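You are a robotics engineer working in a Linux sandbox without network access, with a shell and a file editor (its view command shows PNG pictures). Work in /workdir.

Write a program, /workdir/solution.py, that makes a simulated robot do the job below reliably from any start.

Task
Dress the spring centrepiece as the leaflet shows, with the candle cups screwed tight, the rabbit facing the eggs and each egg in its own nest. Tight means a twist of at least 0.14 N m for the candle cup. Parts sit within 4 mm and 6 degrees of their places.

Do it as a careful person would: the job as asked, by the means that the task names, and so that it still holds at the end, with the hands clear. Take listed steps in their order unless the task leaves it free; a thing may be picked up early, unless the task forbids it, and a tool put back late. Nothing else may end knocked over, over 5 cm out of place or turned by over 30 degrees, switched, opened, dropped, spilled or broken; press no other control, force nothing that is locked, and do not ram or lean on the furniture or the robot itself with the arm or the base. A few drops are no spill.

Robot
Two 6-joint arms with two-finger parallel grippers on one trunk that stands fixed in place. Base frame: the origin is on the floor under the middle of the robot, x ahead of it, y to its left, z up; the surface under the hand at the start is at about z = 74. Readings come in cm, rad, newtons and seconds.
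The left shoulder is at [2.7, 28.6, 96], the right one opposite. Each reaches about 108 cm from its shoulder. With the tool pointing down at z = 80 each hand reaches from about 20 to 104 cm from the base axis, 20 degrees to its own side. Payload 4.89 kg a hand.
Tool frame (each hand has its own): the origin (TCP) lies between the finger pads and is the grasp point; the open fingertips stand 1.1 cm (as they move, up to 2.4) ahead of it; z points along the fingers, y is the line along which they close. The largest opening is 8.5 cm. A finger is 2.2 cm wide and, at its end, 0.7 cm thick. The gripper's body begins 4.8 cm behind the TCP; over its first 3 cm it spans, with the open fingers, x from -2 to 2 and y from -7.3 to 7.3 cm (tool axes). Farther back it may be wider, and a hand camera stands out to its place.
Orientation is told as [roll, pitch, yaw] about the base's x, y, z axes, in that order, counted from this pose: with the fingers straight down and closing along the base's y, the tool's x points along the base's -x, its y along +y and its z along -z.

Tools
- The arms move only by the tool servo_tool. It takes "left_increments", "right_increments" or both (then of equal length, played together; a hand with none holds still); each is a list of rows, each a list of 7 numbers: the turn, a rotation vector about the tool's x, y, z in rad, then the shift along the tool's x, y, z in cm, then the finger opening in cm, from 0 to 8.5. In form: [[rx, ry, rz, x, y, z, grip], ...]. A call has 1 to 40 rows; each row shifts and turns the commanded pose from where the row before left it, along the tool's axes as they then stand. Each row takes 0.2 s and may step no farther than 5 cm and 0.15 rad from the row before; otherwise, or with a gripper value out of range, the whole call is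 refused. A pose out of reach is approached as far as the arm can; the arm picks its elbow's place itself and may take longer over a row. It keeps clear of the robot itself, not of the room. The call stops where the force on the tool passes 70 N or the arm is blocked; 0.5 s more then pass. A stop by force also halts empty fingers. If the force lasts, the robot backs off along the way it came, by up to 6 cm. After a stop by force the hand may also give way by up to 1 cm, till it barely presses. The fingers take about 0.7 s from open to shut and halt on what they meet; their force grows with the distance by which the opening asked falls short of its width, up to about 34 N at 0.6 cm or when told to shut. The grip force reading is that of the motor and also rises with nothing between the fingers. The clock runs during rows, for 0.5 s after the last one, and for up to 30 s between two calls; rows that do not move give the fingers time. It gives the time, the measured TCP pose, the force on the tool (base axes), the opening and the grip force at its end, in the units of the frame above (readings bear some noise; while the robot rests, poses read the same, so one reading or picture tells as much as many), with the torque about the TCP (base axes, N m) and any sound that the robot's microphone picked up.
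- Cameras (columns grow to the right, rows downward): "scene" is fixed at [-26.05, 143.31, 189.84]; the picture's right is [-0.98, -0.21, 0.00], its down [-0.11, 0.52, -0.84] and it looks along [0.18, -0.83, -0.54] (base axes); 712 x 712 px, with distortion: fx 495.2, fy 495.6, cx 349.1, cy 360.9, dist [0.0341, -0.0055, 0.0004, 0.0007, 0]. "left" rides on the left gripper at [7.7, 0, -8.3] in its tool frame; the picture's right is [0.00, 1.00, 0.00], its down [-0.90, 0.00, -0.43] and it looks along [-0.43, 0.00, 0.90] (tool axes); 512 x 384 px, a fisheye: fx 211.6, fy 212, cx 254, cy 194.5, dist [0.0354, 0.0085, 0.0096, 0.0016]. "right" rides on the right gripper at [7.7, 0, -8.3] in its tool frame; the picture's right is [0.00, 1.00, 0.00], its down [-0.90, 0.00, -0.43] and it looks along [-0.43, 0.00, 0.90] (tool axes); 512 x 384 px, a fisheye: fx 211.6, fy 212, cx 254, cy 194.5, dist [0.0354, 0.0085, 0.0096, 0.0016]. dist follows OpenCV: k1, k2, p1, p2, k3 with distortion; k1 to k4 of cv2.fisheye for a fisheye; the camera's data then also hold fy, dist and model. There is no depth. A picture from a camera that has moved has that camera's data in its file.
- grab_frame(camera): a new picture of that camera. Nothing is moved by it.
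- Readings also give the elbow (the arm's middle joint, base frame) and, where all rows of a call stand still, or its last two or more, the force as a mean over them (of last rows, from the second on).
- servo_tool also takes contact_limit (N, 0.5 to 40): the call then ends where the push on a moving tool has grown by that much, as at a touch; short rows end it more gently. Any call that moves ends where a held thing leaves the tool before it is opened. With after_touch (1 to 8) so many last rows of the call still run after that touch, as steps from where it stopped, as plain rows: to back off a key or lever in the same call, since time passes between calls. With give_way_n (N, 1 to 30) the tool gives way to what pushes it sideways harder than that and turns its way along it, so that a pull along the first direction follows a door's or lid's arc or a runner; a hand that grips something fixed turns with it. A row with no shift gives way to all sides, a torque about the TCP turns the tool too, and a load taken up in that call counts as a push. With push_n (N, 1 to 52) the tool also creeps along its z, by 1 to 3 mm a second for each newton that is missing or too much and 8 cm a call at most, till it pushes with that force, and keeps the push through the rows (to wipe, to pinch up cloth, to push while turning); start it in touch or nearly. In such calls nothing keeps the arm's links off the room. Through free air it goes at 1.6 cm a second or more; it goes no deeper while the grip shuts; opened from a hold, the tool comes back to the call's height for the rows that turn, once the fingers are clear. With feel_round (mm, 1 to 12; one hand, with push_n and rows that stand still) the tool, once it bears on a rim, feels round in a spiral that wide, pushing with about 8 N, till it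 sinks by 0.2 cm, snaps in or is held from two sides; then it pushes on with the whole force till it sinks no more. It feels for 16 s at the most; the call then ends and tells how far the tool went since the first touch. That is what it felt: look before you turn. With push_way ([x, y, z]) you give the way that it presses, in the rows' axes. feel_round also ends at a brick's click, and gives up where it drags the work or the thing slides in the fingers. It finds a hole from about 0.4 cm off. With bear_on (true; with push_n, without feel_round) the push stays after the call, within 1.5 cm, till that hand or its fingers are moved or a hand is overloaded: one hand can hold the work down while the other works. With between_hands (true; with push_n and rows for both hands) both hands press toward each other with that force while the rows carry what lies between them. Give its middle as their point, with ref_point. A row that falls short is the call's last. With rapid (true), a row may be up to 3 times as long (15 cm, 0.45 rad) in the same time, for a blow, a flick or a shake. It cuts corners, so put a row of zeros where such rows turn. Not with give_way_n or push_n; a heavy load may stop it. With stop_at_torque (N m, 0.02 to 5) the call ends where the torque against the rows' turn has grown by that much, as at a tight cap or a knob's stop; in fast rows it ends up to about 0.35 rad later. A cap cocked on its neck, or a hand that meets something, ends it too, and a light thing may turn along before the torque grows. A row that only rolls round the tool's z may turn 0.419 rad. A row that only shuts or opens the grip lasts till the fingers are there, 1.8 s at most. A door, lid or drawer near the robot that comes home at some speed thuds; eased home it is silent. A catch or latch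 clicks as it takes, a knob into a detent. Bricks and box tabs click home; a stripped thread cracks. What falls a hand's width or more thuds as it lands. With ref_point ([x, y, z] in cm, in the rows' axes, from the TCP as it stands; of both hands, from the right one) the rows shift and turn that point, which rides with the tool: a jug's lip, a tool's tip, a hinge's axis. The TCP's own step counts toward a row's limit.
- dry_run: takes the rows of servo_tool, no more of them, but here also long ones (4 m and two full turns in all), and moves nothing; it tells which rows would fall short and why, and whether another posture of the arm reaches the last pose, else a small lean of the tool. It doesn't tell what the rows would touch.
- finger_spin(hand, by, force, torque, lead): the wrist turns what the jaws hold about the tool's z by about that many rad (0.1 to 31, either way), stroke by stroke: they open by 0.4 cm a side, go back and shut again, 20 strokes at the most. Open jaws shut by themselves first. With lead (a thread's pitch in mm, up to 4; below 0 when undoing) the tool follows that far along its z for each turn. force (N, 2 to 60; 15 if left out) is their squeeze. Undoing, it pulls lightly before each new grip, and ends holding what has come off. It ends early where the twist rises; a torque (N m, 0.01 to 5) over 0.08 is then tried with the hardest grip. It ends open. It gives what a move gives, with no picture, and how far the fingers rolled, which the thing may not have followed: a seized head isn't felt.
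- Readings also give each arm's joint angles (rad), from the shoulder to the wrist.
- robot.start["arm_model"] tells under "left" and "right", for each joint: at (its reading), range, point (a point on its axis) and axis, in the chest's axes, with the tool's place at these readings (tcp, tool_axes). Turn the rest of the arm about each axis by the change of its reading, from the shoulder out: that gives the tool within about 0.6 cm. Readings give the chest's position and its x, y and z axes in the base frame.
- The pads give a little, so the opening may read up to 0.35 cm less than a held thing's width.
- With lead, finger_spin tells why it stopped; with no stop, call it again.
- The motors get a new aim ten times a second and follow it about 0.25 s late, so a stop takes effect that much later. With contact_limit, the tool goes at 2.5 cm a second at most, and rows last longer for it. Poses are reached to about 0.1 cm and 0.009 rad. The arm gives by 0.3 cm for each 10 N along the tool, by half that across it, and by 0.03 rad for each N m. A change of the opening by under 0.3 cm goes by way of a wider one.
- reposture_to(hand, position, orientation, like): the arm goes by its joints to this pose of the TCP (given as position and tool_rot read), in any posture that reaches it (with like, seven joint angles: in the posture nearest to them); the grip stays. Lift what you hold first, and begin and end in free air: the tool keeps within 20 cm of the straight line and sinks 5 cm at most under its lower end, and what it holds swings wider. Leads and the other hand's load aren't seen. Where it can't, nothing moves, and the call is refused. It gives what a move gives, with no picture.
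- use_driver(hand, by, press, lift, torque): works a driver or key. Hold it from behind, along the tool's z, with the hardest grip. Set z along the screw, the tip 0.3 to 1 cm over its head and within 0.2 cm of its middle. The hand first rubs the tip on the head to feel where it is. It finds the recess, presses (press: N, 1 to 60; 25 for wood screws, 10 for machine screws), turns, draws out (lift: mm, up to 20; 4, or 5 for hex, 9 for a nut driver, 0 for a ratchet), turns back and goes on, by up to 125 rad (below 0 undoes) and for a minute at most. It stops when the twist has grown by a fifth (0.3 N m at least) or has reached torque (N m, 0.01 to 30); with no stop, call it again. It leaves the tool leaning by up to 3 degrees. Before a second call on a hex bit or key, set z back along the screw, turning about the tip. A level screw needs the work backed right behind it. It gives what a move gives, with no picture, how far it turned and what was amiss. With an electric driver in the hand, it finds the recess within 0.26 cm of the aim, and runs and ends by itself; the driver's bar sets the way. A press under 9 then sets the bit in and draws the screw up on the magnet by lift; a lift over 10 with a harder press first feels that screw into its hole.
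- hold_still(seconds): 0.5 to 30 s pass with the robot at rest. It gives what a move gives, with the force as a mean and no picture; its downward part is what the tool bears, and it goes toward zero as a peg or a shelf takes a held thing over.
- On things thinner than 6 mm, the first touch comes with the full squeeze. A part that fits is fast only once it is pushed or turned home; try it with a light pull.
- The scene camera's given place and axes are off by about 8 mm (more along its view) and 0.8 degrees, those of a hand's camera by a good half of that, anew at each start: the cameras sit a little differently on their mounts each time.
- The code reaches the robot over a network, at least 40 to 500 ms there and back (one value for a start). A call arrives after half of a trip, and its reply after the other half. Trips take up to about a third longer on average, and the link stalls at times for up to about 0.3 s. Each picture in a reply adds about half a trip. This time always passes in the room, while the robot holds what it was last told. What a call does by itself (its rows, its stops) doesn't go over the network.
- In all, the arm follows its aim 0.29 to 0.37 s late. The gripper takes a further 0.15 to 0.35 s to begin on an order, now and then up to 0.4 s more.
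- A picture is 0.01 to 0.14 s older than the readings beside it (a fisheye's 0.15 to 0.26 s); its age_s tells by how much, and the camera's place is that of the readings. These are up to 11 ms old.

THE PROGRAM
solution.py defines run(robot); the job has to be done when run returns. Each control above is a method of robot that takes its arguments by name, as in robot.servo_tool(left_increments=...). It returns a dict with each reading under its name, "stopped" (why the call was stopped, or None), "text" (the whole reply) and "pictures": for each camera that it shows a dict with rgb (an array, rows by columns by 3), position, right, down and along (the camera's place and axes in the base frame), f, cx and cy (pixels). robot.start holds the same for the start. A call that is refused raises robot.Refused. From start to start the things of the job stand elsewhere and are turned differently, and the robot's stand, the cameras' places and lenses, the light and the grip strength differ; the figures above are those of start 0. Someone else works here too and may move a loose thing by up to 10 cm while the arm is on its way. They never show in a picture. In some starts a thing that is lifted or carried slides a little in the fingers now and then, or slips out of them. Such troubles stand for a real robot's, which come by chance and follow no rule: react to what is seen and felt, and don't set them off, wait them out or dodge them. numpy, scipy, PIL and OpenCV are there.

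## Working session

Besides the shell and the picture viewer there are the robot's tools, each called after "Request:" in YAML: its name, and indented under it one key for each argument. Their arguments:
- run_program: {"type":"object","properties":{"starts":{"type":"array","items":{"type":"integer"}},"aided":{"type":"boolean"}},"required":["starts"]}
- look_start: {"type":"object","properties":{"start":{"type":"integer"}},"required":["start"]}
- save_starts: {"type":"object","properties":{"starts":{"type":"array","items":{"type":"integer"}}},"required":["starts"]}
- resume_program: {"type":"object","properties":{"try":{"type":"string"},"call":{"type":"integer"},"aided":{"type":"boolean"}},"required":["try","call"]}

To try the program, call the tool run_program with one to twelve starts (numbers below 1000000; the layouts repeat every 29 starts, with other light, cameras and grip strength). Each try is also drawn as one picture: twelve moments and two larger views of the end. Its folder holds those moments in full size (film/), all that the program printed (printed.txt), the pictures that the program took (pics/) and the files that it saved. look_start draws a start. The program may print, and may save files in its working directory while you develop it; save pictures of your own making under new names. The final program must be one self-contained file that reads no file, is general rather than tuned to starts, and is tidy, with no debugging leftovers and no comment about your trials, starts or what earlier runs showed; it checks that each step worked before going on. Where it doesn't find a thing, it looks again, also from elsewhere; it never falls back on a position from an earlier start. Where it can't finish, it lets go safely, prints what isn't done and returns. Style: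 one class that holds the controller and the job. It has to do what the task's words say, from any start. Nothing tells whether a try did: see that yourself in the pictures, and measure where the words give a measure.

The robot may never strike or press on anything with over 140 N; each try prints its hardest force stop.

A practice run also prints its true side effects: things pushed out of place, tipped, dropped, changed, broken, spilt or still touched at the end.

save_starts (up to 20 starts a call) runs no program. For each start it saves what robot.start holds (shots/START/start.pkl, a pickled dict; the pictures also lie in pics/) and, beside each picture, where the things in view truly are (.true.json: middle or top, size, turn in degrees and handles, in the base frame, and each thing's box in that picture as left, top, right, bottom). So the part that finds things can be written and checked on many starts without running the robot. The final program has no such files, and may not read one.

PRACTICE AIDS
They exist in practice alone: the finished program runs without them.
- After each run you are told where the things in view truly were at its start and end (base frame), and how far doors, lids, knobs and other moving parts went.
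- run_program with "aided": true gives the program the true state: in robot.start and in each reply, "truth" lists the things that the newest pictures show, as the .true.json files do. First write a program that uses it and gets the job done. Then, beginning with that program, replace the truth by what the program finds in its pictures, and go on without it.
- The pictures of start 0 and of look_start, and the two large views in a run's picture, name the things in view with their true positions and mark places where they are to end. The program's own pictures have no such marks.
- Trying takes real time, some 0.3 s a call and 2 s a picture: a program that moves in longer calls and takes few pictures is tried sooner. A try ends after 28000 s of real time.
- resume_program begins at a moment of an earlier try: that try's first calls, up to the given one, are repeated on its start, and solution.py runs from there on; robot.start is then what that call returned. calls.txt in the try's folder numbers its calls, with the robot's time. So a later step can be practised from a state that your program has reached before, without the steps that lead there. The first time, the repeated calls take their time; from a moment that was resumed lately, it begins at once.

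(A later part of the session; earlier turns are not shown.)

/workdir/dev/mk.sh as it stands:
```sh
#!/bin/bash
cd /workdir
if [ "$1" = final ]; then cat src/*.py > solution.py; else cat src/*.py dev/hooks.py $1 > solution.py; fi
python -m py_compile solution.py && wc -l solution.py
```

```bash
cd /workdir && ls runs/033_start210 && ls runs/033_start210/film && ls runs/033_start210/pics | tail -8 && cat dev/hooks.py && cat dev/x_drop.py && awk 'length>130' src/*.py | wc -l
```

```text
calls.txt
film
film.png
log.txt
pics
printed.txt
records.pkl
sheet0.jpg
sheet1.jpg
sheet2.jpg
solution.py
00_0s.png
01_25s.png
02_66s.png
03_91s.png
04_130s.png
05_269s.png
06_398s.png
07_562s.png
08_703s.png
09_871s.png
10_1201s.png
11_1276s.png
502_left.json
502_left.png
506_right.json
506_right.png
510_right.json
510_right.png
513_right.json
513_right.png


# ================================================================ development only
import pickle, time, traceback, resource
np.set_printoptions(precision=2, suppress=True, linewidth=200)
_log = open('log.txt', 'w'); _crops = []; _records = []
def say(*a): print(*a, file=_log, flush=True)
def _crop(v, kind, pose, label, size=150):
    c=carried(pose,kind.middle); e=v.pose[:3,3]; l=unit(c-e); half=kind.radius+1.2
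    r=unit(np.cross(l,UP+[.01,0,0])); dn=np.cross(l,r)
    g=grid(*[np.linspace(-half,half,size)]*2); im=np.ascontiguousarray(sample(v.rgb,project(v,c+g[...,:1]*dn+g[...,1:]*r)))
    pts,n=outline(kind,pose,e,.3); q=e+(pts-e)*(np.linalg.norm(c-e)/((pts-e)@l))[:,None]-c
    for a in q: cv2.circle(im,(int(round((a@r/half+1)*(size-1)/2)),int(round((a@dn/half+1)*(size-1)/2))),0,(0,255,255),-1)
    cv2.putText(im,label,(1,10),0,.36,(255,255,0),1); _crops.append(im)
def _sheet():
    for k in range(0,len(_crops),70):
        ims=_crops[k:k+70]
        while len(ims)%10: ims.append(ims[0]*0)
        cv2.imwrite(f'sheet{k//70}.jpg',np.vstack([np.hstack(ims[i:i+10]) for i in range(0,len(ims),10)])[...,::-1])
    pickle.dump(_records,open('records.pkl','wb'))
_fit=fit; _last=[None]
def fit(*a,**k):
    _last[0]=_fit(*a,**k); return _last[0]
def _err(kind,pose,goal):
    i=aligned(kind,pose,goal); return '%s %s'%(carried(pose,kind.core)-carried(i,kind.core),np.round(np.degrees(turn_vector(pose[:3,:3]@i[:3,:3].T)),1))
class Dev(Centrepiece):
    n=0
    def at(self): return '[%d %.0f]'%(self.n,self.reading['t'])
    def call(self,name,**k):
        self.n+=1
        try: return super().call(name,**k)
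        except self.robot.Refused as e: say(self.at(),'REFUSED',name,e); raise
        finally:
            r=self.reading; o={a:b for a,b in k.items() if 'incr' not in a and a not in('seconds','push_way')}
            h=k.get('hand') or ('left' if 'left_increments' in k else 'right')
            snd=[l for l in r.get('text','').split('\n') if 'sound' in l.lower() or 'heard' in l.lower()]
            if (r['stopped'] and not ('contact_limit' in o and o['contact_limit']==4 and 'as much as was asked' in r['stopped'])) or name=='finger_spin' or 'push_n' in o or snd:
                say(self.at(),'  ',name,h,o,r['stopped'],r[h+'_wrist_force'],r[h+'_width'],r.get('fingers rolled') if name=='finger_spin' else '',self.tool(h)[:3,3],snd or '')
    def play(self,hand,poses,**o):
        r=super().play(hand,poses,**o)
        if not o and gap(self.tool(hand),poses[-1])>1:
            say(self.at(),'SHORT',hand,poses[-1][:3,3],poses[-1][:3,2],self.tool(hand)[:3,3],self.tool(hand)[:3,2],self.reading[hand+'_joint angles'],self.tool(OTHER[hand])[:3,3],self.reading['text'][:400].replace('\n',' | '))
            pickle.dump((hand,poses,dict(self.aim)),open('short%d.pkl'%self.n,'wb'))
        return r
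    def look(self,*hands):
        vs=super().look(*hands)
        for v in vs:
            self.n+=1; v.n=self.n
            _records.append(dict(n=self.n,aim=dict(self.aim),grip=dict(self.grip),table=self.table,hand=v.hand,pose=v.pose,grippers=v.grippers,bed=self.bed,mount=self.mounts[v.hand],things=[(t.kind.name,t.pose) for t in self.known()],held=self.held and self.held.thing.kind.name))
        return vs
    def get_bearings(self):
        super().get_bearings()
        say(self.at(),'bed',self.bed[:3,3],'%.2f'%np.degrees(heading(self.bed)),'missing',[t.kind.name for t in self.things if t.pose is None],'cpu %.0f'%time.process_time())
        for t in self.things:
            if t.pose is not None: _crop(t.views[0],t.kind,t.pose,t.kind.name)
    def find_missing(self,views,fallen,near=None):
        m=[t for t in self.things if t.pose is None]; super().find_missing(views,fallen,near)
        if fallen:
            for t in m:
                say(self.at(),'SEARCH',t.kind.name,near,None if t.pose is None else (carried(t.pose,t.kind.core),round(np.degrees(lean(t.pose)))))
                if t.pose is not None: _crop(t.views[0],t.kind,t.pose,'%d found'%self.n)
    def plan(self,thing,place):
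        p=super().plan(thing,place); tl=lambda T:np.degrees(np.arccos(min(1,-T[2,2])))
        say(self.at(),'PLAN',thing.kind.name,thing.pose[:3,3],'lean %.0f'%np.degrees(lean(thing.pose)),p.hand,'RELAY' if p.place is not place else '',p.place.pose[:3,3],'cost %.1f tilt %.0f %.0f room %.1f %.1f'%(p.cost,tl(p.pick.tool),tl((p.put or p.pick).tool),p.pick.room,(p.put or p.pick).room),'cpu %.0f'%time.process_time())
        return p
    def approach(self,thing,plan):
        b=thing.pose; look=self.look; seen=[]
        self.look=lambda *h:(seen.extend(look(*h)),seen[-len(h):])[1]
        try: r=super().approach(thing,plan)
        finally: del self.look
        say(self.at(),'  near %.2f'%_last[0].score,None if thing.pose is None else _err(thing.kind,thing.pose,b),'' if r is not None else 'AGAIN')
        _crop(seen[0],thing.kind,thing.pose if len(seen)==1 else b,'%d near'%seen[0].n)
        return r
    def pick(self,thing,plan,tool):
        r=super().pick(thing,plan,tool); say(self.at(),'  width',self.held and self.held.width,self.reading[plan.hand+'_width']); return r
    def is_caught(self):
        n=self.n; h=self.held.hand; f=[]; play=self.play
        self.play=lambda *a,**k:(play(*a,**k),f.append(self.reading[h+'_wrist_force']))[0]
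        try: r=super().is_caught()
        finally: del self.play
        if f: say(self.at(),'  CAUGHT?',r,f)
        return r
    def hand_over(self,place):
        say(self.at(),'  HAND OVER from',self.held.hand); self.note=''; r=super().hand_over(place); say(self.at(),'  HAND OVER done',self.held.width,self.reading['left_wrist_force'],self.reading['right_wrist_force']); return r
    def follow_bed(self,views):
        b=self.bed; super().follow_bed(views)
        self.note='bed %s %s'%((inv(b)@self.bed)[:2,3],'LOST' if self.bed_lost else '')
    def check_neighbours(self,thing,views):
        r=super().check_neighbours(thing,views)
        if not r: say(self.at(),'  NEIGHBOUR moved')
        return r
    def attempt(self,step,*a):
        r=super().attempt(step,*a)
        if r is not None: say(self.at(),'TROUBLE',step.__name__,repr(r))
        return r
    def review(self):
        say(self.at(),'REVIEW'); super().review()
    def lose(self,thing):
        say(self.at(),'  lose',thing.kind.name,thing.pose[:3,3]); super().lose(thing)
    def fit_held(self,views):
        t=self.held.thing; b=t.pose; f=super().fit_held(views)
        say(self.at(),'  held %.2f/%.1f'%(f.score,f.shown),_err(t.kind,t.pose,b),self.note)
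        for v in views: _crop(v,t.kind,t.pose,'%d held %.2f'%(v.n,f.score))
        return f
    def lower(self,place,tool,feel):
        t=self.held.thing; h=self.held.hand; r=super().lower(place,tool,feel)
        say(self.at(),'  lower',r if r else 'FAILED',(inv(self.bed)@t.pose)[:3,3]-place.pose[:3,3],self.reading[h+'_wrist_force'])
        return r
    def measure(self,thing,place,views):
        f=super().measure(thing,place,views)
        say(self.at(),'  inspect',thing.kind.name,f.good if f.good else 'FAILED','%.2f/%.1f'%(f.score,f.shown),_err(thing.kind,f.pose,self.bed@place.pose))
        for v in views[:1 if thing.place and f.good else 2]: _crop(v,thing.kind,f.pose,'%d in %.2f'%(getattr(v,'n',0),f.score))
        return f
    def fill(self,place):
        if LIMIT and self.n>LIMIT: raise KeyboardInterrupt
        super().fill(place)
def run(robot):
    d=Dev(robot)
    try: PREPARE(d); d.run()
    except KeyboardInterrupt: print('limit')
    except Exception: traceback.print_exc(); say(traceback.format_exc())
    finally:
        _sheet(); print(d.at(),'cpu %.0f mem %d'%(time.process_time(),resource.getrusage(0).ru_maxrss/1024))
LIMIT=1100
PREPARE=lambda d:None

_rng=[None]
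class Dropper(Dev):
    def go(self,hand,corners,step=3.0):
        if self.held and self.held.hand==hand and step==2.2:
            k=self.held.thing.kind; key='egg' if 'egg' in k.name else 'candle' if k in (TALL,SHORT) else k.name
            self.seen[key]=self.seen.get(key,0)+1
            if self.drops.get(key)==self.seen[key]:
                poses=self.line(hand,corners,step); n=max(2,int(len(poses)*_rng[0].uniform(.3,.9)))
                self.play(hand,poses[:n])
                say(self.at(),'DROP',k.name,self.held.thing.pose[:3,3],'rel bed',carried(inv(self.bed),self.held.thing.pose[:3,3]))
                self.robot.servo_tool(**{hand+'_increments':[[0]*6+[min(8.5,self.held.width+1.5)]]})
                if self.play(hand,poses[n:] or poses[-1:]): raise RuntimeError('stopped')
                self.set_grip(hand,0); return
        super().go(hand,corners,step)
def run(robot):
    d=Dropper(robot); rng=_rng[0]=np.random.default_rng(int(robot.start['pictures']['left']['rgb'].sum()))
    d.seen={}; d.drops={}
    for k in rng.permutation(5)[:3]:
        key,n=[('candle cup',2),('candle',2),('egg',4),('boxwood ball',4),('rabbit',1)][k]; d.drops[key]=int(rng.integers(1,n+1))
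    print(d.drops)
    try: d.run()
    except KeyboardInterrupt: print('limit')
    except Exception: traceback.print_exc(); say(traceback.format_exc())
    finally:
        _sheet(); print(d.at(),'cpu %.0f mem %d'%(time.process_time(),resource.getrusage(0).ru_maxrss/1024))
LIMIT=1200
0
```

```bash
cd /workdir && python dev/odd.py runs/033_start20[789] runs/033_start21* runs/033_start22* | grep -v "{'push_n': 8} None\|CAUGHT. False" | cut -c1-170 | tail -50
```

```text
[71 122] PLAN candle cup [60.2 4.45 73.97] lean 0 right [ 2.4 -7.8 3.33] cost 1.0 tilt 0 0 room 2.0 2.0
[144 444] PLAN fence [80.8 18.09 74.97] lean 0 right [7.88 0. 1.2 ] cost 2.4 tilt 15 15 room 1.9 2.0
[291 729] PLAN boxwood ball [ 76.48 -52.98 75.52] lean 88 right [ 3.49 -14.9 1. ] cost 3.9 tilt 43 45 room 1.1 1.4
     [310 771] servo_tool right {'push_n': 8, 'give_way_n': 2} None [4.1, 0.5, 1.3] 3.47 [ 79.37 -28.39 82. ]
[349 849] PLAN green egg [60.23 -3.75 73.97] lean 0 right [-6.6 -9.39 1.7 ] cost 1.3 tilt 0 0 room 2.0 1.0
     [361 879] held 0.47/1.1 [-0.04 0.06 -0.05] [-0. 0. -0.] bed [0. 0.]
[421 986] PLAN short candle [62.93 30.1 73.97] lean 0 right [ 2.4 -7.8 4.67] cost 2.0 tilt 15 15 room 2.0 0.8
     [435 1020] servo_tool right {'push_n': 8, 'give_way_n': 2} None [-0.2, -1.1, 7.9] 3.98 [ 78.55 -21.19 83.29]
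[440 1024] PLAN tall candle [75.4 35.23 73.97] lean 0 left [2.4 7.8 4.67] cost 1.3 tilt 15 15 room 2.0 2.0
     [453 1055] servo_tool left {'push_n': 8, 'give_way_n': 2} None [-1.4, -0.8, 7.1] 3.93 [79.06 -5.73 87.03]
===== runs/033_start209
[58 103] PLAN candle cup [ 58.04 -16.45 73.98] lean 0 right [ 2.4 -7.8 3.33] cost 0.9 tilt 0 0 room 1.7 2.0
[89 264] PLAN candle cup [58.27 4.27 73.98] lean 0 right [2.4 7.8 3.33] cost 1.1 tilt 0 0 room 2.0 2.0
[144 472] PLAN fence [83.4 16.29 74.98] lean 1 left [7.88 0. 1.2 ] cost 5.3 tilt 45 45 room 0.9 2.0
[296 813] PLAN boxwood ball [ 68.39 -54.91 75.4 ] lean 86 right [ 3.49 -14.9 1. ] cost 3.5 tilt 41 45 room 1.4 1.4
     [315 860] servo_tool right {'push_n': 8, 'give_way_n': 2} None [-1.2, -1.5, 5.8] 3.5 [ 79.88 -27.68 81.64]
[343 918] PLAN boxwood ball [ 78.92 -45.95 75.71] lean 90 right RELAY [ 4.72 -37.47 1.85] cost 10.6 tilt 30 0 room 1.4 2.0
[473 1207] PLAN tall candle [85.95 35.72 73.98] lean 0 left [2.4 7.8 4.67] cost 1.4 tilt 15 15 room 2.0 2.0
     [493 1256] servo_tool left {'push_n': 8, 'give_way_n': 2} None [-2.6, -1.2, 5.4] 3.97 [80.88 -4.98 86.76]
===== runs/033_start210
[50 92] PLAN candle cup [53.29 -4.59 73.98] lean 0 right [ 2.4 -7.8 3.33] cost 0.9 tilt 0 0 room 2.0 2.0
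[105 402] PLAN fence [59.19 25.03 74.98] lean 0 right [ 7.88 -11. 1.2 ] cost 1.4 tilt 0 0 room 1.9 1.5
     [117 436] held 0.83/1.3 [-0.02 -0.03 -0.53] [-0. 0. 0.] bed [-0.01 0.01]
[123 447] PLAN fence [64.71 25.41 74.98] lean 0 left [7.88 0. 1.2 ] cost 1.4 tilt 0 0 room 1.9 2.0
     [140 487] held 0.88/1.2 [-0. 0.03 -0.61] [0. 0. 0.] bed [ 0. -0.]
[302 885] PLAN boxwood ball [ 91.13 -40.73 75.5 ] lean 92 right RELAY [ 17.26 -35.7 1.85] cost 8.3 tilt 28 30 room 1.0 2.0
     [309 910] lose boxwood ball [ 86.87 -42.6 79.66]
     [309 910] servo_tool right {}  the held thing left the tool [-0.6, 0.3, 1.0] 0.01 [ 86.33 -47.59 80.73]
     [309 910] TROUBLE fill RuntimeError('the boxwood ball slipped out of the fingers')
     [318 928] SEARCH boxwood ball [ 86.18 -48.35 76.98] (array([ 91.61, -42.9 , 75.71]), 90)
===== runs/033_start222
[50 79] PLAN candle cup [ 58.61 -14.17 74.03] lean 0 right [ 2.4 -7.8 3.33] cost 0.9 tilt 0 0 room 2.0 2.0
[81 233] PLAN candle cup [68.15 30.5 74.03] lean 0 left [2.4 7.8 3.33] cost 1.1 tilt 0 0 room 2.0 2.0
[129 421] PLAN fence [88.19 18.16 75.03] lean 0 left [7.88 0. 1.2 ] cost 2.9 tilt 30 30 room 1.4 2.0
     [148 461] servo_tool left {'push_n': 8, 'give_way_n': 2} None [-0.4, 0.6, 9.6] 0.79 [ 84.84 -11.1 80.89]
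[153 466] PLAN fence [82.67 17.94 75.03] lean 1 left [ 7.88 11. 1.2 ] cost 1.8 tilt 15 15 room 1.9 1.6
     [171 502] servo_tool left {'push_n': 8, 'give_way_n': 2} None [-2.3, 0.3, 9.1] 0.8 [84.92 -0.07 81.24]
[176 507] PLAN rabbit [82.22 30.23 74.03] lean 0 left [2.18 0. 2.03] cost 1.8 tilt 15 15 room 2.0 2.0
     [179 518] lose rabbit [82.22 30.23 74.03]
     [188 533] SEARCH rabbit [82.03 30.58 77.03] (array([87.48, 28.69, 78.83]), 0)
     [188 533] near 0.21 [ 5.45 -1.89 -0. ] [ 0. -0. 0.2] AGAIN
[188 533] PLAN rabbit [87.67 28.34 74.03] lean 0 left [2.18 0. 2.03] cost 2.4 tilt 15 15 room 2.0 2.0
[353 905] PLAN boxwood ball [ 96.52 -47.13 76.41] lean 102 right RELAY [ 22.98 -34.8 1.85] cost 8.4 tilt 12 15 room 1.0 1.6
     [356 916] near 0.59 [0.15 0.68 0.09] [-7.7 2.5 -2.5] AGAIN
[356 916] PLAN boxwood ball [ 96.94 -46.4 75.69] lean 94 right [ -6.6 -14.9 1. ] cost 6.5 tilt 39 55 room 0.4 1.7
     [359 926] near 0.77 [-0.04 -0.3 0.68] [-7. 2.1 0.9] AGAIN
[376 961] PLAN green egg [60.75 -5.44 74.03] lean 0 right [-6.6 -9.39 1.7 ] cost 1.3 tilt 0 0 room 2.0 1.0
     [388 987] held 0.44/1.2 [-0.06 0.02 0. ] [-0. 0. -0.] bed [0. 0.]
[448 1102] PLAN short candle [57.27 6.22 74.03] lean 0 right [ 2.4 -7.8 4.67] cost 1.4 tilt 0 0 room 2.0 1.0
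     [461 1132] servo_tool right {'push_n': 8, 'give_way_n': 2} None [0.2, -0.8, 6.7] 3.97 [ 79.38 -19.06 83.5 ]
```

```bash
cd /workdir && ls runs/033_start201/pics/*.png | tail -7 && python -c "
import cv2,glob,numpy as np
fs=sorted(glob.glob('runs/033_start201/pics/*.png'))[-6:]
ims=[cv2.resize(cv2.imread(f),None,fx=1.25,fy=1.25,interpolation=cv2.INTER_CUBIC) for f in fs]
cv2.imwrite('dev/a.png',np.vstack([np.hstack(ims[:3]),np.hstack(ims[3:])]))
"
```

```text
runs/033_start201/pics/504_right.png
runs/033_start201/pics/507_left.png
runs/033_start201/pics/510_left.png
runs/033_start201/pics/514_left.png
runs/033_start201/pics/519_right.png
runs/033_start201/pics/523_right.png
runs/033_start201/pics/526_right.png
```

View /workdir/dev/a.png

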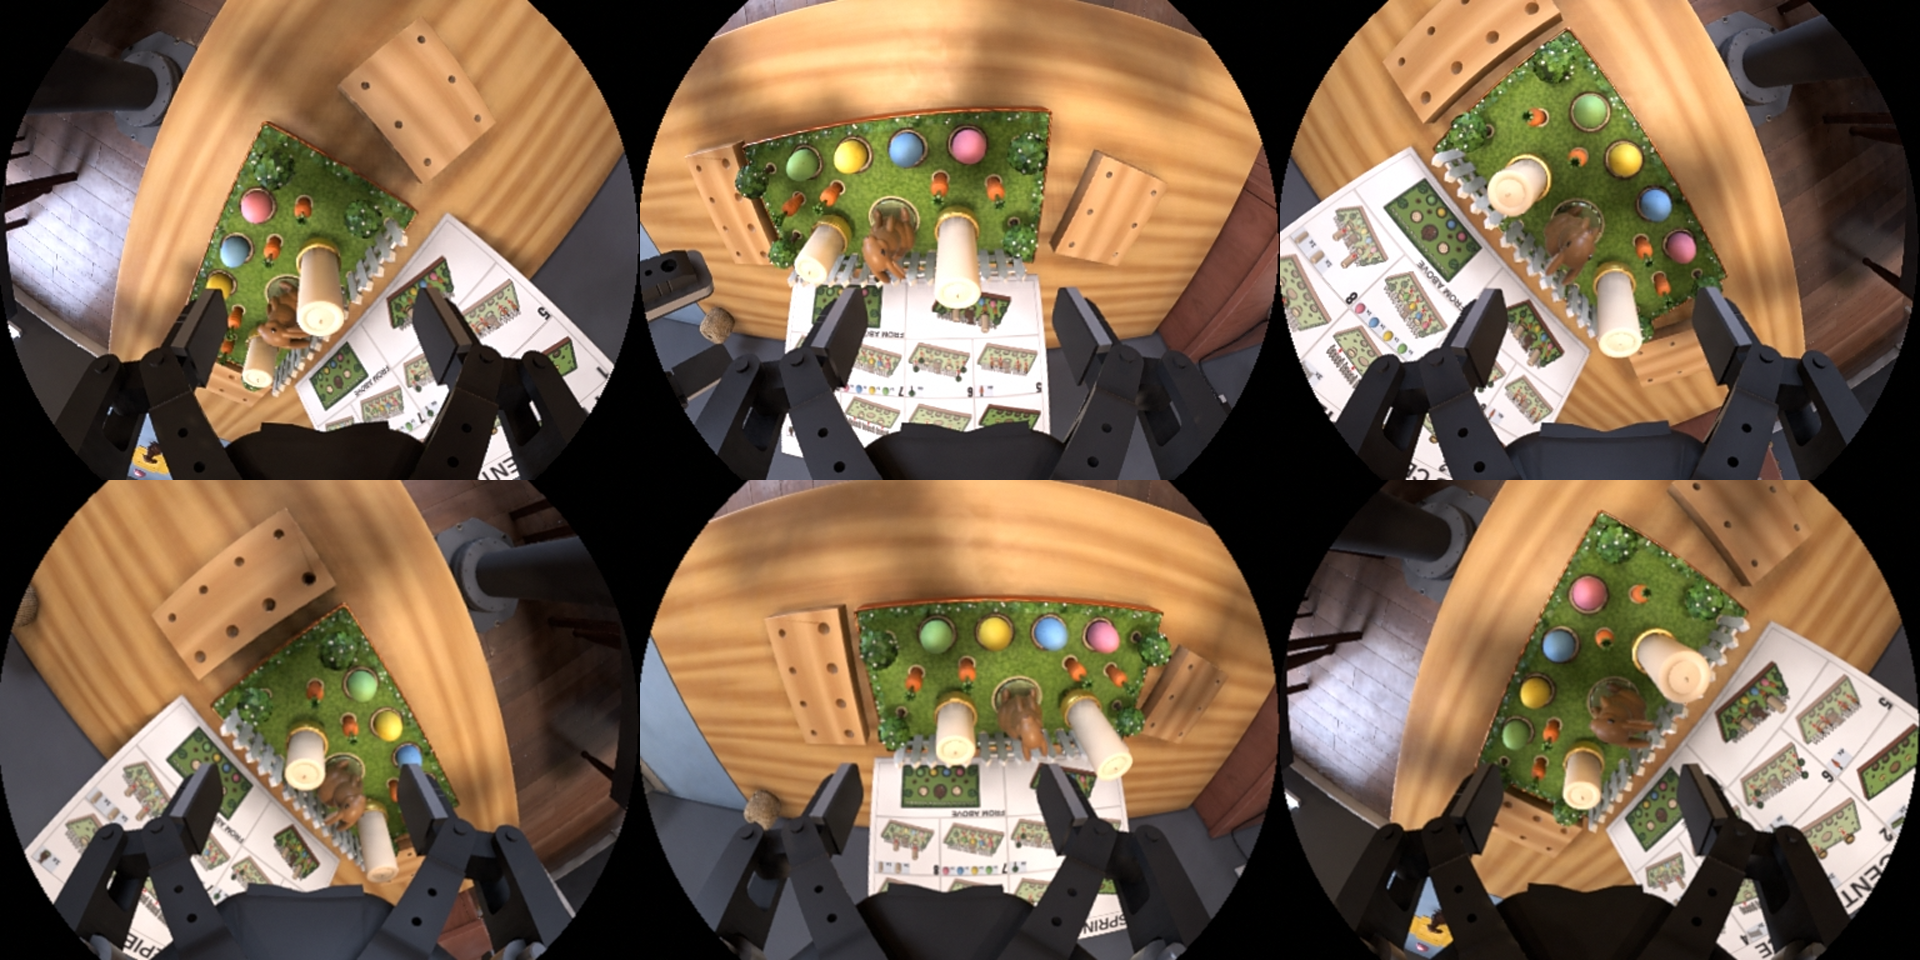

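```bash
cd /workdir && cp -r src dev/src_033 && dev/mk.sh final && grep -n "open(\|pickle\|imwrite\|^class \|print(" solution.py; python -m pyflakes solution.py 2>&1 | head
```

```text
1841 solution.py
1095:class Centrepiece:
1776:            print(f"Trouble: {trouble}.")
1837:        print("Not done: " + ", ".join(left) + "." if left else "The centrepiece is dressed.")
python3.13: No module named pyflakes
```

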